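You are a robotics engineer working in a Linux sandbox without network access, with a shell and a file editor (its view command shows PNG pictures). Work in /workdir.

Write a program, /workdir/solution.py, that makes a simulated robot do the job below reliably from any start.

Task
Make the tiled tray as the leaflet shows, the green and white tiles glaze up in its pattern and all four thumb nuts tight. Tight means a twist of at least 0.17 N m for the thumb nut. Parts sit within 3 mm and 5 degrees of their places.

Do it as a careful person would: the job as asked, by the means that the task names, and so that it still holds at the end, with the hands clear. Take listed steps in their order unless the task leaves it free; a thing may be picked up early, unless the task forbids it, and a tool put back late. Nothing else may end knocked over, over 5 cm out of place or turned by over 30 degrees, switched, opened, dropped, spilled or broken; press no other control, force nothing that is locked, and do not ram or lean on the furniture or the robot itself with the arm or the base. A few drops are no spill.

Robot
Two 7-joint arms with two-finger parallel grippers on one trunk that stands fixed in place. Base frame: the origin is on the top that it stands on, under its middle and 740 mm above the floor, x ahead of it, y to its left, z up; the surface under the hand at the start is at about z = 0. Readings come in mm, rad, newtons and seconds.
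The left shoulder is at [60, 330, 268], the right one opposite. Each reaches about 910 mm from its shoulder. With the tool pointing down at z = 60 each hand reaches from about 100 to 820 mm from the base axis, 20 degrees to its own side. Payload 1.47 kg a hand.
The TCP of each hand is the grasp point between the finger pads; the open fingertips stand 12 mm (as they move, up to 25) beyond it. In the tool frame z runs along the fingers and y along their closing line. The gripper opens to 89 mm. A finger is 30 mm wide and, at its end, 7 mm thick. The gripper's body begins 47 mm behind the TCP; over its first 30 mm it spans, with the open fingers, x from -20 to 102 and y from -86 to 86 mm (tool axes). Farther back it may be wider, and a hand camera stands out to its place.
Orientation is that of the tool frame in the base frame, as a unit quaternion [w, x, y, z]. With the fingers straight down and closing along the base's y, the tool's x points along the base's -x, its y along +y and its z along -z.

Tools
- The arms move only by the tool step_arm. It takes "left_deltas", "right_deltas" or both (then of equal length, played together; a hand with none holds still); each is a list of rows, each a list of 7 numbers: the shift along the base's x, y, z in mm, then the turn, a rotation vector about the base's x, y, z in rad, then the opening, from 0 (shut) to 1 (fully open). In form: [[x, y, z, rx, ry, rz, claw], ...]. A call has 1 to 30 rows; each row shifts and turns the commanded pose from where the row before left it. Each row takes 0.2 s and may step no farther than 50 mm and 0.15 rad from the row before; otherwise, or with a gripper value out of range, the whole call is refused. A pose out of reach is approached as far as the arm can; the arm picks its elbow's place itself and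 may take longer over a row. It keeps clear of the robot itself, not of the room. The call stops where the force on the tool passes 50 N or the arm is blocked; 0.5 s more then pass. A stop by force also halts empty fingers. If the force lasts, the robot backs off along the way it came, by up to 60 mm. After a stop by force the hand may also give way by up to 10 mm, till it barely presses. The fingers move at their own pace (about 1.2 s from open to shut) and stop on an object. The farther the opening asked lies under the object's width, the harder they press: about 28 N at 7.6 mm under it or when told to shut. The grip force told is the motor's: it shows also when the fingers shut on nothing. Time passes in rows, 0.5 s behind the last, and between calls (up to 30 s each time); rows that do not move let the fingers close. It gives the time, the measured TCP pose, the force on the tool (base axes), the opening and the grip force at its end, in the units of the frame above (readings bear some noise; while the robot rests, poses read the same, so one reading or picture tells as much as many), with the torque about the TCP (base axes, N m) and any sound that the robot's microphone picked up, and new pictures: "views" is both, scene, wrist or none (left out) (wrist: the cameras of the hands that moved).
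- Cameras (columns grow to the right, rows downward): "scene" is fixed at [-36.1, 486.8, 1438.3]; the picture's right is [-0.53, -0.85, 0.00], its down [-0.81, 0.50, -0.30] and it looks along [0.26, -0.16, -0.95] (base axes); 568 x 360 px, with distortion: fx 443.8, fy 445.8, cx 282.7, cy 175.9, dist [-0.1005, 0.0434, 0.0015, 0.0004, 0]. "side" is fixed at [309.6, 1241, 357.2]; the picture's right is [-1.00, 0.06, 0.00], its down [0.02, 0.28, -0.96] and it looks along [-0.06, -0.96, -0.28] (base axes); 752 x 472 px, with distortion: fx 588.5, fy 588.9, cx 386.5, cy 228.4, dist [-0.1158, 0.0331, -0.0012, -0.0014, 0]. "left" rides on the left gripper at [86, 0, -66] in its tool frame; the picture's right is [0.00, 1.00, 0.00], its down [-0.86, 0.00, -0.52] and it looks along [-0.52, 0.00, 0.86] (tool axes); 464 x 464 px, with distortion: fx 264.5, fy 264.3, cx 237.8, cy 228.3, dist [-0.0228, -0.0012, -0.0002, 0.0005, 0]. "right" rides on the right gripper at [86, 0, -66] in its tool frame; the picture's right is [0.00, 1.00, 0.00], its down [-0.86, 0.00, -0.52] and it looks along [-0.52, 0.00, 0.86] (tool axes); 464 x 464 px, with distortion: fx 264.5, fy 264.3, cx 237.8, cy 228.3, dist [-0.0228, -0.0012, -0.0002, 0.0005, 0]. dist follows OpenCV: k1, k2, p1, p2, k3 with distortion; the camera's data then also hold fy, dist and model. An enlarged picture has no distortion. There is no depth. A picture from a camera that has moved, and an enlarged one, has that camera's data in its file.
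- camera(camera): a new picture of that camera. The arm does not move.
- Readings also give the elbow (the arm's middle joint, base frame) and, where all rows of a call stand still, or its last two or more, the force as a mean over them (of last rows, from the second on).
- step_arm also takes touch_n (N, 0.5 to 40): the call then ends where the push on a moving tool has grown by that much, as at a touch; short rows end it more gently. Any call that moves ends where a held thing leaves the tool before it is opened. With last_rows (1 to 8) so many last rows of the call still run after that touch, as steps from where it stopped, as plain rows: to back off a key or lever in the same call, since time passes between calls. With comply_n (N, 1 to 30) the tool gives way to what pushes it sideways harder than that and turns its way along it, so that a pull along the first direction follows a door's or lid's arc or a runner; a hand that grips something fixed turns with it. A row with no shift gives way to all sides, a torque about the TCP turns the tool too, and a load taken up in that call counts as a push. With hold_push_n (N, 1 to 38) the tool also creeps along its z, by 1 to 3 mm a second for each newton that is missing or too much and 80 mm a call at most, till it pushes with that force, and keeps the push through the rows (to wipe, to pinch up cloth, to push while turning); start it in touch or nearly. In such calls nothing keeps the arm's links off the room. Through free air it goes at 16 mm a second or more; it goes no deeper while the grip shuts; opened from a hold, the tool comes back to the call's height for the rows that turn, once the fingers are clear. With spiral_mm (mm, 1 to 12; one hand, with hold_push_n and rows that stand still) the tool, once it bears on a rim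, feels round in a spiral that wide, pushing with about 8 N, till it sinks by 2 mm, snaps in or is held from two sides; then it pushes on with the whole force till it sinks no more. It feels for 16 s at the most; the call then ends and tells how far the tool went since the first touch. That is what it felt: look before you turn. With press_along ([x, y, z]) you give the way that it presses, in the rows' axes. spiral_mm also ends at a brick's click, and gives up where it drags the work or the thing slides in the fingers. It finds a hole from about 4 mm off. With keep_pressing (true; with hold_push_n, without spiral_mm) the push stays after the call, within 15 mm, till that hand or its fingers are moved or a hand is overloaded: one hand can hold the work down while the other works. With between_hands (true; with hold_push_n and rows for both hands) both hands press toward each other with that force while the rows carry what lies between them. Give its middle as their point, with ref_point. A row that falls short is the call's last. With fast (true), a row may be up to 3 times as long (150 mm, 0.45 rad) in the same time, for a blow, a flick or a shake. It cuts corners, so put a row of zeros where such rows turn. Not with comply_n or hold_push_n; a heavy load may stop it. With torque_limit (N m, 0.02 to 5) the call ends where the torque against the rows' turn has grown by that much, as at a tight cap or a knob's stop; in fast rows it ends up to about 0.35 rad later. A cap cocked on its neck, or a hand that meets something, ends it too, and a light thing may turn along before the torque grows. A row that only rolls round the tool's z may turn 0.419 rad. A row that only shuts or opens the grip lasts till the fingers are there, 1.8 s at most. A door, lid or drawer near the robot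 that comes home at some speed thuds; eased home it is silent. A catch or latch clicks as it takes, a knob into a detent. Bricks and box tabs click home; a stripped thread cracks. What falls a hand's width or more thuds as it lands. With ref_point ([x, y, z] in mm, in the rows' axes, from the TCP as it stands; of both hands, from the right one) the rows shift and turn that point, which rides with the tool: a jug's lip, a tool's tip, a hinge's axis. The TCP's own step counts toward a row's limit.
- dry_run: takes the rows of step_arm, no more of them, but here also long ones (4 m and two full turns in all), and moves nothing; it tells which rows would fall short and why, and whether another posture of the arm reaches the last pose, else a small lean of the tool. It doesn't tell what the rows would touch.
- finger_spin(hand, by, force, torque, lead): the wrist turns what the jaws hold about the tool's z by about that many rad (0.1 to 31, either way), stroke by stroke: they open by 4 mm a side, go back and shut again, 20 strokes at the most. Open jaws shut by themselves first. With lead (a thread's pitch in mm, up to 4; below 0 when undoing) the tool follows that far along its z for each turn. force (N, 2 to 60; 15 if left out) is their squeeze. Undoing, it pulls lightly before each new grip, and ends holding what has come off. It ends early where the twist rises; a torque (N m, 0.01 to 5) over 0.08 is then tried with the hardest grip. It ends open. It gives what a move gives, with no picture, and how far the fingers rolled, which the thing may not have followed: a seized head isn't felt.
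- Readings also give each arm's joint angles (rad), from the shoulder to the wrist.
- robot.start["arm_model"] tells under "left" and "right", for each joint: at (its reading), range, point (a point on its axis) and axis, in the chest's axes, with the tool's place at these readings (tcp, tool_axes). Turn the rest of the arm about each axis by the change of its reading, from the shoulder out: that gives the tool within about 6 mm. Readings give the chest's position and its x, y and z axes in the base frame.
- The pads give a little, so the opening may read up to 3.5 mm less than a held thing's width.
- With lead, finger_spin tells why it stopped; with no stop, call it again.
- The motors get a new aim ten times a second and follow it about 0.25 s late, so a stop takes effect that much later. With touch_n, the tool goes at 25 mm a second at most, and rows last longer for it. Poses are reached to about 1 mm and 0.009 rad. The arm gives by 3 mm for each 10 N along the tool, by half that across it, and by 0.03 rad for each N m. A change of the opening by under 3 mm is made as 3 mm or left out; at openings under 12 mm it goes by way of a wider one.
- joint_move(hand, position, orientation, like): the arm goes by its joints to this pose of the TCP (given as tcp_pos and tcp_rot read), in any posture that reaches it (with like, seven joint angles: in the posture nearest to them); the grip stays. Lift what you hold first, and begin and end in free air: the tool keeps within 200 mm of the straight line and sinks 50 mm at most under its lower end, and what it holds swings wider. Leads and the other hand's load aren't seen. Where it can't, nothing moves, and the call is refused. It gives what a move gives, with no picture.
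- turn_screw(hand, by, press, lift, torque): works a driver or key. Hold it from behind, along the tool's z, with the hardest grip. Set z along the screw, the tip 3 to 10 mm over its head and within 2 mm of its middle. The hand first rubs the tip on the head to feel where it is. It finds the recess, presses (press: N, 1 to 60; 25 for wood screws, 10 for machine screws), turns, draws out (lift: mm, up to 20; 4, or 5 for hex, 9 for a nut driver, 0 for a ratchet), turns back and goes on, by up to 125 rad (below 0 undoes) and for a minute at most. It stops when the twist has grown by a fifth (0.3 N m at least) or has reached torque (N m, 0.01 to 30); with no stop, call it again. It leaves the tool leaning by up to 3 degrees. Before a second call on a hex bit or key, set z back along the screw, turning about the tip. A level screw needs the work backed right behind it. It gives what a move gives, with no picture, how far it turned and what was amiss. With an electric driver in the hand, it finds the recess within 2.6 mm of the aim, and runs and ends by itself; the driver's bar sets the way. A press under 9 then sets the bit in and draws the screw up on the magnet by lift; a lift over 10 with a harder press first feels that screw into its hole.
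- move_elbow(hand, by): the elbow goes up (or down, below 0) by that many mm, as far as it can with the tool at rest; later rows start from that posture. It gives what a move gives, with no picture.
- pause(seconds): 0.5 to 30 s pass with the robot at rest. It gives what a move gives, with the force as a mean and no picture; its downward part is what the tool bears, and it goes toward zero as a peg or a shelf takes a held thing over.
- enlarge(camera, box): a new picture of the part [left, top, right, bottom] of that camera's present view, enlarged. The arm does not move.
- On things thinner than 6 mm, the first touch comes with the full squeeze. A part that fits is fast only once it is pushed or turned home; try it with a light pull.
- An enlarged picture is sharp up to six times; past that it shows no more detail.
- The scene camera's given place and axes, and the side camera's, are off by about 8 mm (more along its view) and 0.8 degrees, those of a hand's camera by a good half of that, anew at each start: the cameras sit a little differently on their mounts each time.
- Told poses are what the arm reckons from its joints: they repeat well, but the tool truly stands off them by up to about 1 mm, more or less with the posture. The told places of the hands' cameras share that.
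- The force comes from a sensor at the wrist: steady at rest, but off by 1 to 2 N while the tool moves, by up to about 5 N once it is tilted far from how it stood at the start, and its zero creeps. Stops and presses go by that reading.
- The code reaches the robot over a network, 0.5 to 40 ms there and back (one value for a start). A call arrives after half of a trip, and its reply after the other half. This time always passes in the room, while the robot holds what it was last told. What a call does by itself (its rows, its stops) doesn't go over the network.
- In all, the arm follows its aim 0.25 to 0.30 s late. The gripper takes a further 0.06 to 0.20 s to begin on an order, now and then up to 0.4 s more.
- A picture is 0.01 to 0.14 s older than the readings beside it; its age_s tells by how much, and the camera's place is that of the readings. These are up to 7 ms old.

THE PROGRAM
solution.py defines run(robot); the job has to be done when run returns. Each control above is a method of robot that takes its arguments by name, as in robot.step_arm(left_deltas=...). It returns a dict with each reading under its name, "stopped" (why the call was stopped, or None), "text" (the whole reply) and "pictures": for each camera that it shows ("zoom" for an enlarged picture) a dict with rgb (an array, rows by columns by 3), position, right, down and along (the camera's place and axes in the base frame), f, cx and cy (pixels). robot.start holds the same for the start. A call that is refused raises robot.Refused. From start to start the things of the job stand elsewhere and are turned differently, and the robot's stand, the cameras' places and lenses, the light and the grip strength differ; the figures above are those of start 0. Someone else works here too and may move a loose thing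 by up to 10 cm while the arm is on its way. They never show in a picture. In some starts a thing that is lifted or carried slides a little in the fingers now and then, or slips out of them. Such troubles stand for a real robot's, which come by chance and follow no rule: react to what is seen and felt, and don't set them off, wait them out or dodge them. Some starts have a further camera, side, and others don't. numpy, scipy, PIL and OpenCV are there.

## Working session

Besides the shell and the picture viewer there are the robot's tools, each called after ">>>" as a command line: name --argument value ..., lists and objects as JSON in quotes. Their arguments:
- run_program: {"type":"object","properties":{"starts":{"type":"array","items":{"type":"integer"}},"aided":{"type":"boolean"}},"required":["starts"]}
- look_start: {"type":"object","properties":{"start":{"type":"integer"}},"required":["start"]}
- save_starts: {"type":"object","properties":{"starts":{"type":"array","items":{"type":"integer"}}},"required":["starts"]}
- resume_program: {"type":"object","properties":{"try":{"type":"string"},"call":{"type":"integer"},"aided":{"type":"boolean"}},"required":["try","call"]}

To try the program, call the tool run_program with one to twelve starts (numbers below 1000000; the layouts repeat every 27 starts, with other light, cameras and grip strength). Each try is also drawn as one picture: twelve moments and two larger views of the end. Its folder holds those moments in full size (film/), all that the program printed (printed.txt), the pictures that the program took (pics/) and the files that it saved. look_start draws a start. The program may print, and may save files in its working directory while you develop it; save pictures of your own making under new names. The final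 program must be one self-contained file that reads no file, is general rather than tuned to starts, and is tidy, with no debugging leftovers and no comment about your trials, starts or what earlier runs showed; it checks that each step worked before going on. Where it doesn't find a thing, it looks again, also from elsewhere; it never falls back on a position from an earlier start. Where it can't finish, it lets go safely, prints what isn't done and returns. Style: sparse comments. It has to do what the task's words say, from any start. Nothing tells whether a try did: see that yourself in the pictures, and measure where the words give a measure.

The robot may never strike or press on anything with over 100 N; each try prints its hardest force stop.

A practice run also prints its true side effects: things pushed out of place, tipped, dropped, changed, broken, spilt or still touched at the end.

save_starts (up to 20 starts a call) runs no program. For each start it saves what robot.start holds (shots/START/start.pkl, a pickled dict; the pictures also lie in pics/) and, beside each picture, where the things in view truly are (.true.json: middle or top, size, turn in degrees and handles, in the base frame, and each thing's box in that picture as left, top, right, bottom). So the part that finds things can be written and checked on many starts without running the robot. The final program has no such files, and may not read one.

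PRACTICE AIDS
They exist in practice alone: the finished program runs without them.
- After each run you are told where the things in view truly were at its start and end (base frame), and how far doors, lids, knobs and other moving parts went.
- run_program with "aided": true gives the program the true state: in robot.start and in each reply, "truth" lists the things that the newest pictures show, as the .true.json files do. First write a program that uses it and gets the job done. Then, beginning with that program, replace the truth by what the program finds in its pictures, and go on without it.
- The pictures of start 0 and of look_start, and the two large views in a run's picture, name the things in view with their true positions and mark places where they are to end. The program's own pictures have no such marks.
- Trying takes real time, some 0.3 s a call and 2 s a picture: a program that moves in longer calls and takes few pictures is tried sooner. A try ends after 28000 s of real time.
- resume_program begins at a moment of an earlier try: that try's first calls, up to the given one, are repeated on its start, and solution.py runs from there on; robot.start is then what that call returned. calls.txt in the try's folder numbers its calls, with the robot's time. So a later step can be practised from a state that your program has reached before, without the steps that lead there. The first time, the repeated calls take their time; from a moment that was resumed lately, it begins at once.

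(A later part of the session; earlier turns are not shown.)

```bash
cd /workdir; wc -l src/*.py dev/*.py; cat dev/build.sh; cat src/a_vision.py
```

```text
   532 src/a_vision.py
   181 src/b_arm.py
   201 src/c_bench.py
   230 src/d_rig.py
   515 src/e_job.py
    11 dev/cat.py
    33 dev/col.py
    11 dev/dr.py
    53 dev/drops.py
    33 dev/e1.py
    18 dev/e2.py
    31 dev/e3.py
    56 dev/e4.py
    35 dev/e5.py
    52 dev/e6.py
    14 dev/ed.py
    80 dev/fake.py
    75 dev/fit0.py
    25 dev/inject.py
    24 dev/kin0.py
    39 dev/lib0.py
    34 dev/lib1.py
     4 dev/mkres.py
    12 dev/mont.py
     1 dev/quick.py
    20 dev/replay.py
    19 dev/show.py
  1659 dev/sol.py
    13 dev/t1.py
     9 dev/t10.py
    29 dev/t11.py
    10 dev/t12.py
     9 dev/t13.py
    17 dev/t14.py
    15 dev/t15.py
    25 dev/t2.py
    14 dev/t3.py
    12 dev/t4.py
    19 dev/t5.py
     9 dev/t6.py
    19 dev/t7.py
     7 dev/t8.py
     8 dev/t9.py
    14 dev/truth.py
    34 dev/tv.py
   142 dev/wrap.py
  4403 total
#!/bin/bash
cd /workdir; cat src/[a-z]_*.py > dev/sol.py; python3 -m py_compile dev/sol.py || exit 1
if [ "$1" = final ]; then cp dev/sol.py solution.py; else cat dev/sol.py dev/wrap.py "$@" > solution.py; fi; python3 -m py_compile solution.py
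"""Assembles the tiled tray: long rails, white tiles, green tiles, short rails, thumb nuts.

Lengths are in mm, angles in rad, poses are 4x4 matrices in the base frame.
A part's frame has x along its length and its origin in the middle of its underside.
"""
import itertools
import time
from collections import namedtuple
from functools import lru_cache

import cv2
import numpy as np
from numpy.linalg import inv, norm
from scipy import ndimage
from scipy.spatial.distance import cdist
from scipy.spatial.transform import Rotation

PI = np.pi
RING = np.array([[np.cos(a), np.sin(a), 0] for a in np.arange(48) * PI / 24])

# ---------------------------------------------------------------- the kit

BOARD_TOP, RAIL_TOP, STUD_TOP, REST_TOP = 10, 30, 37, 12
STUDS = [(u, v) for u in (-111, 111) for v in (-86, 86)]
NUT_RADIUS, NUT_HEIGHT, NUT_BORE, COLLAR_RADIUS, COLLAR_HEIGHT = 10.8, 16, 3.1, 6.5, 4
BOXES = {
    'board': [(-120, -95, 0, 120, 95, BOARD_TOP)]
             + [(u - 3, v - 3, 0, u + 3, v + 3, STUD_TOP) for u, v in STUDS],
    'long rail': [(-120, -9, 0, 120, 9, 10), (-101.5, -9, 0, 101.5, 9, 20)],
    'short rail': [(-95, -9, 10, 95, 9, 20), (-76.5, -9, 0, 76.5, 9, 20)],
    'white tile': [(-50, -24.5, 0, 50, 24.5, 9)],
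    'green tile': [(-50, -24.5, 0, 50, 24.5, 9)],
    'thumb nut': [(-11, -6, 0, 11, 6, NUT_HEIGHT), (-6, -11, 0, 6, 11, NUT_HEIGHT)],
}
KIT = {'long rail': 2, 'short rail': 2, 'white tile': 2, 'green tile': 4, 'thumb nut': 4}
FINGERTIPS = {'long rail': 6, 'short rail': 11, 'white tile': 2, 'green tile': 2, 'thumb nut': 6}
GLIMPSED, SURVEYED, EXAMINED = range(3)
OTHER, TABLE, PLY, WOOD, BRASS, GREEN, WHITE, UNSEEN = range(8)
MATERIAL = {'board': PLY, 'long rail': WOOD, 'short rail': WOOD,
            'white tile': WHITE, 'green tile': GREEN, 'thumb nut': BRASS}
ROUNDING = {PLY: 0.6, WOOD: 0.6, WHITE: 1.2, GREEN: 1.2, BRASS: 1.3}


# ---------------------------------------------------------------- geometry

def pose(x=0.0, y=0.0, z=0.0, yaw=0.0):
    c, s = np.cos(yaw), np.sin(yaw)
    return np.array([[c, -s, 0, x], [s, c, 0, y], [0, 0, 1, z], [0, 0, 0, 1.0]])


def twist(six):
    T = np.eye(4)
    T[:3, :3] = cv2.Rodrigues(np.array(six[3:6], float))[0]
    T[:3, 3] = six[:3]
    return T


def apply(T, points):
    return np.asarray(points, float) @ T[:3, :3].T + T[:3, 3]


def yaw_of(T):
    return np.arctan2(-T[0, 1], T[1, 1])


def wrap(angle, period=2 * PI):
    return (angle + period / 2) % period - period / 2


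def unit(vectors):
    return vectors / np.maximum(norm(vectors, axis=-1, keepdims=True), 1e-9)


def cheapest(options):
    return min(options, key=lambda option: option[0])


def best(options):
    return max(options, key=lambda option: option[0])


def difference(a, b):
    """Shift and rotation vector, in base axes, that lead from pose a to pose b."""
    turn = Rotation.from_matrix(b[:3, :3] @ a[:3, :3].T).as_rotvec()
    return np.r_[b[:3, 3] - a[:3, 3], turn]


def advanced(T, six):
    out = twist(six)
    out[:3, :3] = out[:3, :3] @ T[:3, :3]
    out[:3, 3] += T[:3, 3]
    return out


def box_points(boxes, step):
    """Points that fill the boxes, their corners included."""
    grids = [np.meshgrid(*[np.linspace(b[i], b[i + 3], int((b[i + 3] - b[i]) / step) + 2) for i in range(3)])
             for b in boxes]
    return np.vstack([np.stack(grid, -1).reshape(-1, 3) for grid in grids])


def tip_reach(opening):
    """How far the fingertips stand beyond the TCP; the fingers swing on links."""
    return np.sqrt(55 ** 2 - (opening / 2 - 8.9) ** 2) - 29.6


def finger_boxes(opening):
    y, z = opening / 2, tip_reach(opening)
    one = [(-15, y, z - 8, 15, y + 7, z), (-16, y, z - 42, 16, y + 13, z - 8),
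           (-19, y + 2, z - 60, 19, y + 27, z - 38), (-19, min(y + 2, 14), -72, 19, y + 42, z - 54)]
    return np.array(one + [(a, -e, c, d, -b, f) for a, b, c, d, e, f in one])


def box_distance(boxes, points):
    """Signed distance of points from a body made of boxes."""
    d = np.maximum(boxes[:, :3] - points[..., None, :], points[..., None, :] - boxes[:, 3:])
    return (norm(np.maximum(d, 0), axis=-1) + np.minimum(d.max(-1), 0)).min(-1)


class Part:
    """A part that has toppled is kept as an upright one in its place, with toppled as its true z axis."""

    def __init__(self, kind, T):
        self.kind, self.T, self.material, self.is_tile = kind, T, MATERIAL[kind], 'tile' in kind
        self.trust, self.inlaid, self.toppled, self.clutter = GLIMPSED, False, None, np.zeros((0, 3))
        self.boxes = np.array(BOXES[kind], float)
        self.body = self.boxes[:1] if kind == 'board' else self.boxes
        self.size = self.body[:, 3:].max(0) - self.body[:, :3].min(0)

    @property
    def centre(self):
        return apply(self.T, [0, 0, self.size[2] / 2])

    @property
    def top(self):
        return apply(self.T, box_points(self.boxes, 1000))[:, 2].max()

    def points(self, step):
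        return apply(self.T, box_points(self.body, step))

    def distance(self, points):
        return box_distance(self.boxes, apply(inv(self.T), points))

    def hit(self, eye, points):
        """Where the rays from the eye enter the part: 1 at the points, inf for a miss."""
        back = inv(self.T)
        origin = apply(back, eye)
        ray = (apply(back, points) - origin)[:, None] + 1e-9
        a, b = (self.boxes[:, :3] - origin) / ray, (self.boxes[:, 3:] - origin) / ray
        near, far = np.minimum(a, b).max(-1), np.maximum(a, b).min(-1)
        return np.where(near < far, near, np.inf).min(-1)

    def outline(self, eye):
        """Points of the silhouette (of an inlaid tile, of its top) in the part's frame, with tangents and normals."""
        eye, r = apply(inv(self.T), eye), ROUNDING[self.material]
        rows = []
        if self.material == BRASS:
            for radius, z, side in ((COLLAR_RADIUS, 0, -1), (NUT_RADIUS, COLLAR_HEIGHT, -1), (NUT_RADIUS, NUT_HEIGHT, 1)):
                p = RING * (radius - r) + [0, 0, z - side * r]
                on = (((eye - p) * RING).sum(1) > 0) != (side * (eye[2] - z) > 0)
                if radius < NUT_RADIUS:
                    on &= norm((p * (eye[2] - COLLAR_HEIGHT) + eye * COLLAR_HEIGHT)[:, :2], axis=1) > NUT_RADIUS * abs(eye[2])
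                rows.append(np.c_[p, np.cross([0, 0, 1], RING), RING + [0, 0, side]][on])
            for out, z in itertools.product(unit(np.cross([[0, 0, 1], [0, 0, -1]], eye)), range(7, 14)):
                rows.append(np.r_[out[:2] * (NUT_RADIUS - r), z, 0, 0, 1, out])
        else:
            for box, (a, b, c) in itertools.product(self.body, ((0, 1, 2), (1, 0, 2), (2, 0, 1))):
                ends, n = {-1: box[:3] + r, 1: box[3:] - r}, int(5 + (box[a + 3] - box[a]) / 5)
                for sb, sc in itertools.product((-1, 1), repeat=2):
                    faces_b, faces_c = sb * (eye[b] - ends[sb][b]) > 0, sc * (eye[c] - ends[sc][c]) > 0
                    if (faces_c and c == 2) if self.inlaid else faces_b != faces_c:
                        edge = np.zeros((n, 9))
                        edge[:, a] = np.linspace(ends[-1][a] + 1.5, ends[1][a] - 1.5, n)
                        edge[:, [b, c, 3 + a, 6 + b, 6 + c]] = ends[sb][b], ends[sc][c], 1, sb, sc * (not faces_c)
                        rows.append(edge[1::3] if a == 2 else edge)
        p, tangent, away = np.split(np.vstack(rows), 3, axis=1)
        out = unit(np.cross(tangent, p - eye))
        out *= np.sign((out * away).sum(1, keepdims=True))
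        return p + r * out, tangent, out


def size_of(kind):
    return Part(kind, pose()).size


def bore_outline(top):
    return RING[::2] * NUT_BORE + [0, 0, NUT_HEIGHT * top], np.cross([0, 0, 1], RING[::2]), -RING[::2]


# ---------------------------------------------------------------- pictures

def chroma(rgb):
    """Log ratios red to green and green to blue, and log brightness."""
    log = np.log(rgb + 8)
    return np.stack([log[..., 0] - log[..., 1], log[..., 1] - log[..., 2], log[..., 1]], -1)


def table_colour(colours, last):
    a, b, light = np.moveaxis(colours, -1, 0)
    if last is None:
        pink = (a > 0.08) & (a < 0.45) & (abs(b) < 0.2) & (a - b > 0.05)
    else:
        pink = np.hypot(a - last[0], b - last[1]) < 0.08
    pink &= light > 4.2
    if pink.mean() > 0.08:
        return np.median(colours[pink], 0)
    return np.array([0.23, 0.03, 5.0]) if last is None else last


def materials(colours):
    """The material of each pixel, from its colour relative to the table's."""
    a, b, light = np.moveaxis(colours, -1, 0)
    return np.select(
        [(a < -0.33) & (b > 0.02),
         (b > 0.57) | ((b > 0.46) & (a < -0.02)),
         (b > 0.13) & (a < 0.3) & (a > 0.22 * b - 0.07),
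         (b > 0.13) & (a < 0.3),
         (a < -0.125) & (light > -0.25),
         (abs(a) < 0.125) & (b > -0.13) & (light > -1.1)],
        [GREEN, BRASS, WOOD, PLY, WHITE, TABLE], OTHER).astype(np.uint8)


def camera_pose(picture):
    u, _, v = np.linalg.svd(np.array([picture[k] for k in ('right', 'down', 'along')], float).T)
    T = pose(*picture['position'])
    T[:3, :3] = u @ v
    return T


class View:
    def __init__(self, picture, error=np.eye(4), table=None):
        self.told = camera_pose(picture)
        self.T = self.told @ error
        self.focal = np.array([picture['f'], picture.get('fy', picture['f'])])
        self.middle = np.array([picture['cx'], picture['cy']]) - 0.5
        self.lens = picture.get('dist', np.zeros(5))
        self.rgb = cv2.GaussianBlur(np.asarray(picture['rgb'], np.float32), (0, 0), 0.6)
        colours = chroma(self.rgb)
        self.table = table_colour(colours, table)
        self.labels = materials(colours - self.table)
        self.labels[[0, 1, -2, -1]] = self.labels[:, [0, 1, -2, -1]] = UNSEEN
        self.tool, self.load = None, None

    @property
    def eye(self):
        return self.T[:3, 3]

    def paint(self, image, T, boxes, value):
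        corners = self.project(apply(T, box_points(boxes, 1000)))
        cv2.fillConvexPoly(image, cv2.convexHull(corners.round().astype(np.int32)), value)

    def hide_fingers(self, opening, margin):
        for box in finger_boxes(opening):
            self.paint(self.labels, self.tool, [box + np.repeat([-margin, margin], 3)], UNSEEN)

    def project(self, points):
        q = (np.asarray(points) - self.eye) @ self.T[:3, :3]
        depth = np.maximum(q[..., 2], 1.0)
        x, y = q[..., 0] / depth, q[..., 1] / depth
        r2 = np.minimum(x * x + y * y, 2.5)
        k1, k2, p1, p2, k3 = self.lens
        gain = 1 + r2 * (k1 + r2 * (k2 + r2 * k3)) + 2 * (p1 * y.clip(-2, 2) + p2 * x.clip(-2, 2))
        return np.stack([x * gain + p2 * r2, y * gain + p1 * r2], -1) * self.focal + self.middle

    def label(self, pixels, image=None):
        at = np.rint(np.clip(pixels, 0, np.array(self.labels.shape[::-1]) - 1)).astype(int)
        return (self.labels if image is None else image)[at[..., 1], at[..., 0]]

    def label_at(self, points):
        return self.label(self.project(points))

    def covered(self, parts, margin):
        """The pixels that show one of the parts, taken that much wider."""
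        mask = np.zeros_like(self.labels)
        for part in parts:
            self.paint(mask, part.T, part.boxes + np.array([-1, -1, 0, 1, 1, 0]) * margin, 1)
        return mask


def likeness(labels, material):
    """1 where the labels show that material, less for those that it is mistaken for."""
    table = np.zeros(UNSEEN + 1)
    table[material] = 1
    for other, value in {BRASS: {WOOD: 0.8, PLY: 0.75}, WOOD: {BRASS: 0.8, PLY: 0.4},
                         PLY: {WOOD: 0.6, BRASS: 0.6, WHITE: 0.5}, GREEN: {WHITE: 0.3}}.get(material, {}).items():
        table[other] = value
    return table[labels]


# ---------------------------------------------------------------- fitting shapes to edges

Edges = namedtuple('Edges', 'view points pixels normals found weights tangents share')
Fit = namedtuple('Fit', 'support share spread agreement')


def find_edges(view, part, others, reach):
    """Looks across the part's visible silhouette, reach mm to either side, for its edge."""
    local, tangent, out = part.outline(view.eye)
    rim = len(local)
    facing = unit(view.eye - part.centre) @ part.T[:3, 2]
    if part.material == BRASS and reach < 4 and norm(part.centre - view.eye) < 230 and abs(facing) > 0.55:
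        local, tangent, out = (np.vstack(pair) for pair in zip((local, tangent, out), bore_outline(facing > 0)))
    points, beside = apply(part.T, local), apply(part.T, local + 0.9 * out)
    pixels = view.project(points)
    along = unit(view.project(apply(part.T, local + 0.2 * tangent)) - pixels)
    normals = np.c_[-along[:, 1], along[:, 0]]
    scale = ((view.project(beside) - pixels) * normals).sum(1) / 0.9
    normals *= np.sign(scale)[:, None]
    visible = (view.label(pixels + 3 * normals) != UNSEEN) & (view.label(pixels - 3 * normals) != UNSEEN)
    outermost = np.isinf(part.hit(view.eye, beside)) | (part.material == BRASS)
    real = outermost | part.inlaid
    for other in others:
        if other is not part:
            visible &= other.hit(view.eye, 2 * points - beside) > 0.997
            if other.material == part.material:
                visible &= (other.hit(view.eye, beside) > 1.25) & (other.distance(points) > 4.5)
    keep = visible & real
    points, pixels, along, normals = points[keep], pixels[keep], along[keep], normals[keep]
    share = keep.sum() / max(real.sum(), 1)
    if not keep.any():
        return Edges(view, points, pixels, normals, keep[keep], scale[keep], tangent[keep], share)

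    bore = np.flatnonzero(keep) >= rim
    span = np.clip(reach * abs(scale[keep]), 2.5, 60)[:, None]
    offsets = np.arange(-int(2 * span.max()) - 10, int(2 * span.max()) + 11) / 2
    line = pixels[:, None] + offsets[:, None] * normals[:, None]
    profile = sum(cv2.remap(view.rgb, (line + k * along[:, None]).astype(np.float32), None, cv2.INTER_LINEAR,
                            borderMode=cv2.BORDER_REPLICATE) for k in (-1, 0, 1)) / 3
    labels = view.label(line)
    like = likeness(labels, part.material)
    like[bore] = profile[bore, :, 1] > 0.55 * profile[bore, :, 1].max(1, keepdims=True)
    like = ndimage.uniform_filter1d(like, 7, axis=1)
    inner, outer = like[:, 5:-15], like[:, 15:-5]
    colours = chroma(profile) * [1.5, 1.5, 0.8]
    if part.material == GREEN:  # as dark as the joints between tiles, so only its hue tells it from them
        profile = colours = profile @ [[-0.0125], [0.025], [-0.0125]]
    step = norm(colours[:, 7:-13] - colours[:, 13:-7], axis=2)
    offsets = offsets[10:-10]
    score = step / (step + 0.3) * (0.15 + inner) * (1.15 - outer) * (1 - 0.4 * (offsets / span) ** 2)
    hidden = ndimage.maximum_filter1d(labels, 9, axis=1)[:, 10:-10] == UNSEEN
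    score[(abs(offsets) > span) | hidden] = 0
    peak, rows = score.argmax(1), np.arange(len(points))

    window = profile[rows[:, None], peak[:, None] + np.arange(5, 16)]
    slope = np.einsum('ijk,ik->ij', np.diff(window, axis=1), window[:, -1] - window[:, 0]).clip(0) ** 2
    fine = slope @ (np.arange(10) / 2 - 2.25) / np.maximum(slope.sum(1), 1e-6)
    found = (score[rows, peak] > 0.07) & (step[rows, peak] > 0.1)
    weights = np.where(points[:, 2] > part.centre[2], 1.0, 0.4) * np.where(outermost[keep], 1.0, 0.25)
    return Edges(view, points, pixels + (offsets[peak] + fine)[:, None] * normals, normals,
                 found, weights, tangent[keep], share)


def misfit(edges, motion=np.eye(4)):
    return np.concatenate([((e.view.project(apply(motion, e.points)) - e.pixels) * e.normals).sum(1)
                           for e in edges])


def solve(residual, x, sigma, edges, reach):
    """Robust Gauss-Newton with a prior around zero; gives x and its covariance."""
    trust = np.concatenate([e.found * e.weights for e in edges])
    prior = np.diag(1 / sigma ** 2)
    for scale in np.geomspace(max(2 * reach, 1), max(reach / 4, 0.6), 4):
        r = residual(x)
        jacobian = np.stack([(residual(x + d) - r) / 1e-5 for d in np.eye(len(x)) * 1e-5], 1)
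        step = np.zeros(len(x))
        for _ in range(4):
            weighted = jacobian.T * trust / (1 + ((r + jacobian @ step) / (2 * scale)) ** 2) ** 2
            covariance = inv(weighted @ jacobian + prior)
            step = -covariance @ (weighted @ r + prior @ x)
        x = x + step
    return x, covariance


def reaches(first):
    return [r for r in (24, 12, 6, 3) if r <= first] + [1.2, 1.2]


def fit(views, parts, others, sigma, reach):
    """Moves the parts as one body onto their edges; sigma is its freedom in the first part's axes."""
    frame = parts[0].T @ pose(z=parts[0].size[2] / 2)
    back, before = inv(frame), [p.T for p in parts]
    x, sigma = np.zeros(6), np.array(sigma, float)
    for r in reaches(reach):
        undo = frame @ inv(twist(x)) @ back
        edges = [find_edges(v, p, [*parts, *others, *([v.load] if v.load else [])], r)
                 for v in views for p in parts]
        x, covariance = solve(lambda y: misfit(edges, frame @ twist(y) @ back @ undo), x, sigma, edges, r)
        for p, T in zip(parts, before):
            p.T = frame @ twist(x) @ back @ T
    slack = np.concatenate([np.maximum(1.3, 0.6 * e.view.focal[0] / norm(e.points - e.view.eye, axis=1))
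                            for e in edges])
    off = np.where(np.concatenate([e.found for e in edges]), abs(misfit(edges, frame @ twist(x) @ back @ undo)) / slack, 9)
    tangents = abs(np.vstack([e.tangents for e in edges]))
    groups = [tangents[:, 0] > 0.7, tangents[:, 1] > 0.7] if len(parts) == 1 else [tangents[:, 2] < 0.7]
    weights = np.concatenate([e.weights for e in edges])
    support = min([np.average(off[g] < 1, weights=weights[g]) for g in groups if g.sum() > 3], default=0.0)
    return Fit(support, np.mean([e.share for e in edges]), np.sqrt(covariance.diagonal()[:2].max()),
               weights @ np.exp(-off ** 2 / 2) / max(weights.sum(), 1))


def fit_mount(views, board):
    """Finds how a hand camera truly sits on its mount, from several views of the board."""
    start, x = board.T, np.zeros(9)
    sigma = np.array([8, 8, 8, 0.012, 0.012, 0.012, 30, 30, 0.2])

    def place(y):
        for v in views:
            v.T = v.told @ twist(y)
        return start @ pose(y[6], y[7], 0, y[8])

    for r in [24] + reaches(24):
        undo = inv(board.T)
        edges = [find_edges(v, board, [], r) for v in views]
        x, _ = solve(lambda y: misfit(edges, place(y) @ undo), x, sigma, edges, r)
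        board.T = place(x)
    support = min(np.sum(e.found & (abs(misfit([e], board.T @ undo)) < 1.0)) / max(len(e.found), 30) for e in edges)
    return twist(x), support


def colour_match(view, part, others):
    """How well the part's inside has its colour, and how much of its surroundings is table."""
    grid = box_points([np.r_[-0.36 * part.size[:2], 0, 0.36 * part.size[:2], 0]], 6)
    points = apply(part.T, grid + [0, 0, part.size[2] * 0.7])
    labels = view.label_at(points)
    seen = labels != UNSEEN
    for other in others:
        if other is not part:
            seen &= other.hit(view.eye, points) > 0.98
    local, _, out = part.outline(view.eye)
    around = view.label_at(apply(part.T, local + 7 * out))
    inside = likeness(labels[seen], part.material).sum() / max(seen.sum(), 1)
    return inside, np.sum(around == TABLE) / max(np.sum(around != UNSEEN), 1)


def flat(z_play=0.5):
    return [15, 15, z_play, 0.002, 0.002, 0.2]


def blobs(view, labels, heights, step=2.0):
    """Rectangles (pose, length, width) round the places that show those labels at all the heights."""
    radius = min(1.5 * view.eye[2], 520)
    axis = np.arange(-radius, radius, step)
    x, y = np.meshgrid(axis + view.eye[0], axis + view.eye[1])
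    mask = np.all([np.isin(view.label_at(np.dstack([x, y, 0 * x + z])), labels) for z in heights], 0)
    mask = cv2.morphologyEx(ndimage.binary_fill_holes(mask).astype(np.uint8), cv2.MORPH_OPEN, np.ones((3, 3)))
    for contour in cv2.findContours(mask, cv2.RETR_EXTERNAL, cv2.CHAIN_APPROX_NONE)[0]:
        (cx, cy), (a, b), angle = cv2.minAreaRect(contour)
        yaw = np.radians(angle if a > b else angle + 90)
        yield pose(x[0, 0] + cx * step, y[0, 0] + cy * step, 0, yaw), (max(a, b) + 1) * step, (min(a, b) + 1) * step


def candidates(view):
    for T, length, width in blobs(view, (WOOD, BRASS), (5, 10, 15)):
        if 150 < length < 275 and 10 < width < 38:
            yield [Part(kind, T) for kind in ('long rail', 'short rail')]
    for T, length, width in blobs(view, (WOOD, BRASS, PLY), (9,)):
        if length < 48 and 16 < width < 32:
            yield [Part('thumb nut', T)]
    for kind in ('white tile', 'green tile'):
        for T, length, width in blobs(view, (MATERIAL[kind],), (REST_TOP + 4, REST_TOP + 8)):
            if 80 < length < 122 and 36 < width < 68:
                yield [Part(kind, T @ pose(z=REST_TOP))]


def lying_freedom(part):
    return flat(6 if part.is_tile else 0.5)


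def discover(view, known):
    """Parts that lie flat in the picture and aren't among the known ones."""
    new = []
    for options in candidates(view):
        if any(p.distance(options[0].centre) < 6 for p in known + new):
            continue
        rated = []
        for part in options:
            result = fit([view], [part], known, lying_freedom(part), 6)
            inside, on_table = colour_match(view, part, known)
            ends = view.label_at(apply(part.T, [[side * (part.size[0] / 2 + 4), 0, 9] for side in (-1, 1)]))
            whole = result.share > 0.7 and result.spread < 3 and UNSEEN not in ends
            if whole and result.support > 0.7 and inside > 0.72 and on_table > 0.4:
                rated.append((result.support + inside, part))
        if rated:
            new.append(best(rated)[1])
    return new


def plane(near, radius, step, z):
    return np.mgrid[-radius:radius + 1:step, -radius:radius + 1:step, :1].transpose(1, 2, 3, 0)[:, :, 0] + [*near[:2], z]


def match(grid, inside, outside, kind, yaws, band):
    """The pose on the grid that has the most of one image inside the part and of the other in a band round it."""
    step = round(grid[1, 0, 0] - grid[0, 0, 0])
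    n = int((norm(size_of(kind)[:2]) / 2 + band) / step)
    patch, matches = plane((0, 0), n * step, step, 9.5), []
    for yaw in yaws:
        distance = Part(kind, pose(yaw=yaw)).distance(patch)
        score = sum(cv2.filter2D(image.astype(np.float32), -1, mask / mask.sum(), borderType=cv2.BORDER_CONSTANT)
                    for image, mask in ((inside, distance < 1), (outside, (distance > 3) & (distance < band))))
        row, column = np.unravel_index(score.argmax(), score.shape)
        matches.append((score.max(), pose(*grid[row, column], yaw)))
    return best(matches)


def recognise(views, guess, known):
    """Tries each way in which a fallen part can come to rest; gives the best one's agreement and the part."""
    middle = pose(z=10 if guess.material == BRASS else guess.size[2] / 2)
    if guess.material == BRASS:
        ways = [(pose(yaw=yaw) @ twist([0, 0, 0, 0, tilt, 0]), (0.02 + 0.2 * np.sin(tilt), 0.02))
                for tilt, yaw in [(0, 0), (PI, 0), *itertools.product((0.87, PI / 2), np.arange(8) * PI / 4)]]
    elif guess.material == WOOD:
        ways = [(twist([0, 0, 0, roll, 0, 0]), (0.02, 0.1)) for roll in np.arange(4) * PI / 2]
    else:
        ways = [(twist([0, 0, 0, *tilt]), (0.1, 0.1)) for tilt in [(0, 0, 0), *0.25 * RING[::12]]]
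    trials = []
    for way, play in ways:
        part = Part(guess.kind, guess.T @ middle @ way @ inv(middle))
        for reach in (12 if part.is_tile else 6, 3):
            result = fit(views, [part], known, [15, 15, 15, *play, 0.1], reach)
        colour = np.median([colour_match(view, part, known)[0] for view in views])
        trials.append((result.agreement - max(0.7 - colour, 0), part))
    agreement, part = best(trials)
    if part.T[2, 2] < (0.85 if part.material == BRASS else 0.7):
        (x, y, z), up = (part.T @ middle)[:3, 3], part.T[:3, 2]
        if part.material == BRASS:
            fingertips = pose(x, y, z - (3 if up[2] > -0.7 else 1), np.arctan2(up[1], up[0]))
        else:
            roll = round(np.arctan2(part.T[2, 1], part.T[2, 2]) * 2 / PI) * PI / 2
            fingertips = part.T @ middle @ twist([0, 0, 0, -roll, 0, 0]) @ pose(z=2)
        part.T, part.toppled = fingertips @ pose(z=-FINGERTIPS[part.kind]), up
    return agreement, part
```

```bash
cd /workdir; cat src/b_arm.py src/c_bench.py
```

```text
# ---------------------------------------------------------------- one arm

UPPER_ARM, FOREARM, WRIST_OFFSET, HAND_LENGTH, FULL_GAP = 297.7, 351.2, 76, 247, 88.8
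DOWN = np.diag([-1.0, 1, -1, 1])


class Mishap(Exception):
    """Something went wrong that another attempt may put right."""


def tool_pose(x, y, z, yaw):
    """Fingers straight down, with the camera on the side opposite to yaw."""
    return pose(x, y, z, yaw) @ DOWN


def raised(T, height):
    return pose(z=height) @ T


def tilt_of(T):
    return np.arccos(min(abs(T[2, 2]), 1))


@lru_cache(maxsize=None)
def hand_points(gap):
    """Points of the fingers, the camera, the gripper's body and the wrist, in tool axes."""
    fingers = finger_boxes(gap)
    return np.vstack([box_points(fingers[::4], 8), box_points(fingers, 20),
                      box_points([(68, -18, -88, 102, 18, -47), (-38, -55, -130, 38, 55, -85)], 50),
                      box_points([(-38, -45, -280, 38, 45, -200)], 100)])


def outfit(gap, kind=None, grasp=None):
    """Points of the hand and of what it holds, in tool axes."""
    hand = hand_points(round(gap))
    return np.vstack([hand, Part(kind, grasp).points(25)]) if kind else hand


class Arm:
    def __init__(self, robot, name):
        self.robot, self.name, self.reply = robot, name, robot.start
        model = robot.start['arm_model'][name]
        self.shoulder = np.add(model['point'][0], robot.start['chest position'])
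        self.sense = np.sign(model['axis'][0][2])
        self.gap = FULL_GAP
        self.mount = inv(self.T) @ camera_pose(robot.start['pictures'][name])
        self.error, self.calibrated, self.table = np.eye(4), False, None
        self.load, self.grasp = None, None

    def reading(self, key):
        return np.array(self.reply[f'{self.name}_{key}'], float)

    @property
    def T(self):
        T = pose(*self.reading('tcp_pos'))
        T[:3, :3] = Rotation.from_quat(np.roll(self.reading('tcp_rot'), -1)).as_matrix()
        return T

    def outfit(self):
        return outfit(float(self.reading('opening')), self.load and self.load.kind, self.grasp)

    def polar(self, T):
        """Radius and bearing from the shoulder, height, roll of the wrist, and lean about the tool's x and y."""
        x, y = T[:2, 3] - self.shoulder[:2]
        bearing = np.arctan2(y, x)
        return np.array([np.hypot(x, y), bearing, T[2, 3], wrap(yaw_of(T) - bearing - PI),
                         -np.arcsin(T[2, 1]), np.arctan2(T[2, 0], -T[2, 2])])

    def from_polar(self, radius, bearing, z, roll, lean_x=0.0, lean_y=0.0):
        x, y = self.shoulder[:2] + radius * np.array([np.cos(bearing), np.sin(bearing)])
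        return tool_pose(x, y, z, bearing + roll + PI) @ twist([0, 0, 0, lean_x, 0, 0]) @ twist([0, 0, 0, 0, lean_y, 0])

    def present_polar(self):
        polar, joint = self.polar(self.T), -self.sense * self.reading('joint angles')[6]
        polar[3] = joint + wrap(polar[3] - joint)
        return polar

    def joints(self, T):
        """Shoulder, elbow and wrist for that pose of the tool, with the elbow up."""
        flange = T[:3, 3] - HAND_LENGTH * T[:3, 2]
        outward = unit((flange - self.shoulder) * [1, 1, 0])
        wrist = flange - WRIST_OFFSET * unit(outward - outward @ T[:3, 2] * T[:3, 2])
        span = max(norm(wrist - self.shoulder), 1)
        rise = (np.arcsin((wrist[2] - self.shoulder[2]) / span)
                + np.arccos(np.clip((UPPER_ARM ** 2 + span ** 2 - FOREARM ** 2) / (2 * UPPER_ARM * span), -1, 1)))
        elbow = self.shoulder + UPPER_ARM * (np.cos(rise) * outward + [0, 0, np.sin(rise)])
        return self.shoulder, elbow, wrist

    def skeleton(self, T):
        joints = [*self.joints(T), *apply(T, [[0, 0, -HAND_LENGTH], [0, 0, -40], [60, 0, -70]])]
        return np.vstack([np.linspace(a, b, 5) for a, b in zip(joints, joints[1:])])

    def follow(self, poses, gaps=None, **options):
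        """Runs a row for each pose; False if the touch or twist that was asked for ended the move."""
        gaps = gaps or [self.gap] * len(poses)
        rows = [[*difference(a, b).tolist(), min(float(gap) / FULL_GAP, 1.0)]
                for a, b, gap in zip([self.T, *poses], poses, gaps)]
        for first in range(0, len(rows), 30):
            last = min(first + 30, len(rows)) - 1
            self.reply = self.robot.step_arm(**{f'{self.name}_deltas': rows[first:last + 1]}, **options)
            stop, self.gap = self.reply['stopped'] or '', gaps[last]
            if 'left the tool' in stop:
                raise Mishap('the part slipped out of the fingers')
            if stop and options:
                return False
            if stop or norm(difference(poses[last], self.T) * [1, 1, 1, 100, 100, 100]) > 12:
                raise Mishap(f'the {self.name} hand did not get to its aim')
        return True

    def line(self, target, step=25.0, turn=0.14, **options):
        six = difference(self.T, target)
        count = int(max(norm(six[:3]) / step, norm(six[3:]) / turn)) + 1
        return self.follow([advanced(self.T, six * (i + 1) / count) for i in range(count)], **options)

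    def shift(self, x=0.0, y=0.0, z=0.0):
        self.line(pose(x, y, z) @ self.T, 10)

    def hover(self, target, height):
        """Comes down to that height over the target in stages, each of which corrects the last one's error."""
        for above in (7, 3, 0):
            self.line(raised(target, height + above), 10)

    def touch(self, target, beyond, step, force=2.5):
        """Sinks to the target's height and beyond till it touches; gives how far it stayed short."""
        short = self.T[2, 3] - target[2, 3]
        for _ in range(3):
            self.line(raised(self.T, -short - beyond), step, touch_n=force)
            before, short = short, self.T[2, 3] - target[2, 3]
            if short < 2 or short > before - 0.7:
                break
        return short

    def circle(self, radius):
        """Rubs the load round on what it bears on, pressing lightly."""
        centre = self.T
        radii = radius * np.r_[0, 0.5, np.ones(17), 0.5, 0]
        self.follow([pose(r * np.cos(i * PI / 8), r * np.sin(i * PI / 8), -1.3) @ centre for i, r in enumerate(radii)]
                    + [centre])

    def roll_to(self, target):
        angle = wrap(yaw_of(self.T) - yaw_of(target))
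        self.follow([self.T @ pose(yaw=a) for a in np.linspace(0, angle, int(abs(angle) / 0.415) + 2)[1:]] + [target])

    def grip(self, gap):
        if gap != self.gap:
            self.follow([self.T], [gap])
        return self.reading('opening')

    def holds(self):
        return self.load is not None and self.reading('opening') > self.gap + 2 and self.reading('grasp_force') > 4

    def winding(self):
        """How far the posture has drifted from that with the elbow up."""
        return norm(self.reading('joint angles')[[2, 4]] * [1, 1.7])

    def unwind(self):
        """Brings the elbow back over the line from the shoulder to the hand."""
        like, (_, bearing, _, roll, _, _) = self.reading('joint angles'), self.polar(self.T)
        like[::2] = self.sense * bearing, 0, 0, -self.sense * roll
        self.reply = self.robot.joint_move(hand=self.name, position=self.reading('tcp_pos').tolist(),
                                           orientation=self.reading('tcp_rot').tolist(), like=like.tolist())

    def spin(self, angle, torque):
        """Turns a nut on by one stroke; True once it takes that torque."""
        self.reply = self.robot.finger_spin(hand=self.name, by=angle, lead=1.0, torque=torque)
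        self.gap = float(self.reading('opening'))
        return 'torque asked for' in (self.reply['stopped'] or '')

    def view_of(self, picture):
        view = View(picture, self.error, self.table)
        self.table, view.tool, view.load = view.table, view.told @ inv(self.mount), self.load
        view.hide_fingers(self.reading('opening'), 1.5 if self.calibrated else 8)
        if self.load:
            self.load.T = view.tool @ self.grasp
        return view

    def look(self):
        time.sleep(0.3)  # the arm lags its aim, and a picture is a little old
        return self.view_of(self.robot.camera(camera=self.name)['pictures'][self.name])


# ---------------------------------------------------------------- what is known of the table

VOXEL, CELL, HEADROOM = 20, 10, 265
CORNER = np.array([-400, -1100, 30])


class Bench:
    """The parts, the table's top as last seen, and the space that the cameras have seen to be empty."""

    def __init__(self):
        self.voxels = np.mgrid[-400:1201:VOXEL, -1100:1101:VOXEL, 30:311:VOXEL].transpose(1, 2, 3, 0)
        self.cells = np.mgrid[-400:1201:CELL, -1100:1101:CELL, 8:9].transpose(1, 2, 3, 0)[:, :, 0]
        self.empty = np.zeros(self.voxels.shape[:3], bool)
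        self.depth = np.zeros(self.voxels.shape[:3])
        self.seen = np.full(self.cells.shape[:2], UNSEEN, np.uint8)
        self.top = np.zeros(self.cells.shape[:2], bool)
        self.unsearched = np.ones(self.cells.shape[:2])
        self.board, self.placed, self.loose, self.last_loss = None, {}, [], None

    @property
    def tray(self):
        return [self.board, *self.placed.values()] if self.board else []

    @property
    def parts(self):
        return self.tray + self.loose

    def known(self, kind):
        return [p for p in self.parts if p.kind == kind]

    def lying(self, kind):
        return [p for p in self.loose if p.kind == kind]

    def chart(self, view, margin=8):
        """Enters what the view shows; space is empty where the table or a known part shows behind it."""
        clear = cv2.morphologyEx((view.labels == TABLE).astype(np.uint8), cv2.MORPH_OPEN, np.ones((5, 5)))
        labels, slant = view.label_at(self.cells), norm((self.cells - view.eye)[..., :2], axis=-1) / view.eye[2]
        hidden = (wider_than(labels == WHITE, 80) | wider_than(labels != TABLE, 150)) & ~np.isin(labels, (TABLE, PLY))
        np.copyto(self.seen, labels, where=(labels != UNSEEN) & ~hidden & (slant < np.where(self.seen == UNSEEN, 2.2, 1.2)))
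        regions, _ = ndimage.label(ndimage.binary_opening(self.seen == TABLE, np.ones((4, 4))))
        large = (np.bincount(regions.ravel()) > 80)[regions] & (regions > 0)
        if large.any():
            hull = cv2.convexHull(np.argwhere(large | self.top)[:, ::-1].astype(np.int32))
            self.top = cv2.fillConvexPoly(np.zeros_like(self.seen), hull, 1) > 0

        clear |= view.covered(self.parts, margin)
        clear = cv2.morphologyEx(clear, cv2.MORPH_CLOSE, np.ones((11, 11))) * (view.labels != UNSEEN)
        self.empty |= view.label(view.project(self.voxels), clear) > 0
        empty = (self.empty | (self.voxels[..., 2] > HEADROOM)) & self.top[::2, ::2, None]
        self.depth = VOXEL * np.where(empty, 0.5 - ndimage.distance_transform_edt(empty),
                                      ndimage.distance_transform_edt(~empty) - 0.5)

    def hazard(self, points):
        """How deep the points lie in space that isn't known to be empty; below zero if they stay out."""
        return ndimage.map_coordinates(self.depth, ((points - CORNER) / VOXEL).T, order=1, mode='nearest').T

    def room(self, keep_off):
        """For each cell, how far the table is bare round it."""
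        bare = (self.seen == TABLE) & self.top
        for part in [*self.parts, *keep_off]:
            bare[bare] = part.distance(self.cells[bare]) > (35 if part.kind == 'board' else 5)
        return CELL * ndimage.distance_transform_edt(bare)

    @staticmethod
    def read(chart, points):
        return ndimage.map_coordinates(chart, ((points - CORNER)[:, :2] / CELL).T, order=1)

    def settle(self, part):
        """Sets a level part down on the table, on a rest or on the part that it lies on."""
        footprint = part.points(12) * [1, 1, 0]
        below = [p for p in self.parts if p is not part and p.distance(footprint + [0, 0, p.centre[2]]).min() < 0]
        levels = [0] + ([p.T[2, 3] + p.size[2] for p in below] or [REST_TOP * part.is_tile])
        level = min(levels, key=lambda z: abs(z - part.T[2, 3]))
        if abs(level - part.T[2, 3]) < 4 and tilt_of(part.T) < 0.03:
            part.T = pose(*part.T[:2, 3], level, yaw_of(part.T))

    def refresh(self, view):
        """Brings the loose parts up to date; gives those that the view has shown clearly."""
        sure, far = [], []
        for part in list(self.loose):
            if view.label_at(part.centre) == UNSEEN or norm(part.centre[:2] - view.eye[:2]) > 1.1 * view.eye[2]:
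                far.append(part)
                continue
            others = [p for p in self.parts if p is not part]
            trial, colour = Part(part.kind, part.T), colour_match(view, part, others)[0]
            result = fit([view], [trial], others, lying_freedom(part), 6)
            fitted = result.support > 0.7 and result.spread < 2 and colour_match(view, trial, others)[0] > 0.7
            if fitted and part.toppled is None:
                part.T = trial.T
            if fitted or (part.trust == EXAMINED and colour > 0.6):
                sure.append(part)
            elif result.share > 0.5 and colour < 0.35:
                self.loose.remove(part)
        for part in discover(view, self.tray + sure + far):
            self.loose = [p for p in self.loose if p in sure or p.distance(part.points(10)).min() > 0] + [part]
            sure.append(part)
        return sure

    def rummage(self, views, kind, near, radius, decoys=()):
        """A rough guess at a fallen part round that point, from colour that no known part accounts for."""
        material, size, images = MATERIAL[kind], size_of(kind), []
        worth = np.full(UNSEEN + 1, -1.0)
        worth[[WOOD, PLY, BRASS]] = {BRASS: (0.2, 0, 1), WOOD: (1, -0.5, 1)}.get(material, -1)
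        worth[[material, UNSEEN]] = 1, 0
        for view in views:
            known = view.covered([p for p in [*self.parts, *decoys] if p.material == material], 2)
            images.append(np.minimum(worth[view.labels], 1 - 0.9 * known))
        matches, yaws = [], np.arange(0, PI, PI if material == BRASS else 14 / size[0])
        for z in (8, 18, 28, 38, 48) if len(views) > 1 else (18,):
            grid = plane(near, radius, 3, z)
            image = np.mean([view.label(view.project(grid), image) for view, image in zip(views, images)], 0)
            inside = np.where(self.hazard(plane(near, radius, 3, 90)) < 10, image, -1)
            matches.append(match(grid, inside, -1.5 * (image - 0.2).clip(0), kind, yaws, 16))
        score, T = best(matches)
        return score, Part(kind, T @ pose(z=-0.6 * size[2]))

    def clutter_round(self, views, part):
        """Points of the tile rests near the part."""
        grid = plane(part.centre, int(part.size[0] / 2 + 40), 4, REST_TOP - 1)
        labels = np.array([view.label(view.project(grid), np.where(view.covered(self.parts, 3), UNSEEN, view.labels))
                           for view in views])
        return grid[np.isin(labels, (WOOD, PLY)).any(0) & (labels != TABLE).all(0)]

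    def is_heaped(self, part):
        """Whether the part lies on the tray or on another part."""
        return clearance(part.points(8) - [0, 0, 5], [p for p in self.parts if p.centre[2] < part.centre[2] - 3]) < -1.5

    def confirm(self, view, part):
        """Whether the view shows a part of the tray about where it should be; a tile's place is taken from it."""
        others = [p for p in self.parts if p is not part]
        for reach in (3, 12) if part.is_tile else (3,):
            trial = Part(part.kind, part.T)
            trial.inlaid = part.is_tile
            result = fit([view], [trial], others, flat(0.3), reach)
            if result.support > 0.6 and colour_match(view, trial, others)[0] > 0.6:
                if not part.is_tile:
                    return True
                if result.spread < 1:
                    part.T = pose(*trial.T[:2, 3], BOARD_TOP, yaw_of(trial.T))
                    return True
        return False

    def forget(self, part):
        """Gives the part up for lost, and marks its surroundings as the place to look for it."""
        self.loose = [p for p in self.loose if p is not part]
        self.placed = {step: p for step, p in self.placed.items() if p is not part}
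        distance = norm((self.cells - part.centre)[..., :2], axis=-1)
        self.seen[distance < 60], self.unsearched[distance < 300], self.last_loss = part.material, 1, part.centre

    def track(self, view, freedom=(2, 2, 1, 0.002, 0.002, 0.01), reach=3, least=0.65):
        """Measures the board with its rails anew; False if their edges aren't about where they were."""
        frame = [p for p in self.tray if p.material in (PLY, WOOD)]
        trial = [Part(p.kind, p.T) for p in frame]
        result = fit([view], trial, [p for p in self.parts if p not in frame], freedom, reach)
        if result.support < least or result.spread > 3:
            return False
        self.move_tray(pose(*trial[0].T[:2, 3], 0, yaw_of(trial[0].T)))
        return True

    def find_tray(self, view, near):
        """Matches the tray's rectangle of colour round that point, then fits it to its edges."""
        grid, before = plane(near, 320, 5, BOARD_TOP), self.board.T
        labels = view.label_at(grid)
        image = np.isin(labels, [WOOD] + [p.material for p in self.tray]).astype(float) - (labels == TABLE)
        _, T = match(grid, image, -0.4 * image, 'board', yaw_of(before) + np.arange(-15, 15) * PI / 30, 20)
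        self.move_tray(raised(T, -BOARD_TOP))
        if self.track(view, (20, 20, 10, 0.02, 0.02, 0.2), 12, 0.6):
            return True
        self.move_tray(before)
        return False

    def move_tray(self, T):
        motion = T @ inv(self.board.T)
        for part in self.tray:
            part.T = motion @ part.T

    def lead(self, kinds):
        """The most promising place to look for parts of those kinds, and how often it has been searched."""
        open_cells = self.top.copy()
        for part in self.parts if 'board' not in kinds else []:
            open_cells[open_cells] = part.distance(self.cells[open_cells]) > 20
        promise = [ndimage.gaussian_filter((8 * likeness(self.seen, MATERIAL[kind]) ** 2 + 0.3 * (self.seen != TABLE))
                                           * open_cells, np.sqrt(size_of(kind)[1]) / 3) for kind in kinds]
        cell = (np.max(promise, 0) * self.unsearched).argmax()
        point, searched = self.cells.reshape(-1, 3)[cell], round(-np.log(self.unsearched.flat[cell]))
        self.unsearched[norm(self.cells - point, axis=-1) < 100] /= np.e
        return point, searched


def wider_than(mask, width):
    """The regions of a mask of cells that are at least that wide."""
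    core = ndimage.distance_transform_edt(mask) > width / 2 / CELL
    return core.any() & (ndimage.distance_transform_edt(~core) < width / 2 / CELL + 2)


def clearance(points, parts):
    middle = points.mean(0)
    radius = norm(points - middle, axis=1).max() + 60
    return min([p.distance(points).min() for p in parts if norm(p.centre - middle) < radius + norm(p.size) / 2] + [60])
```

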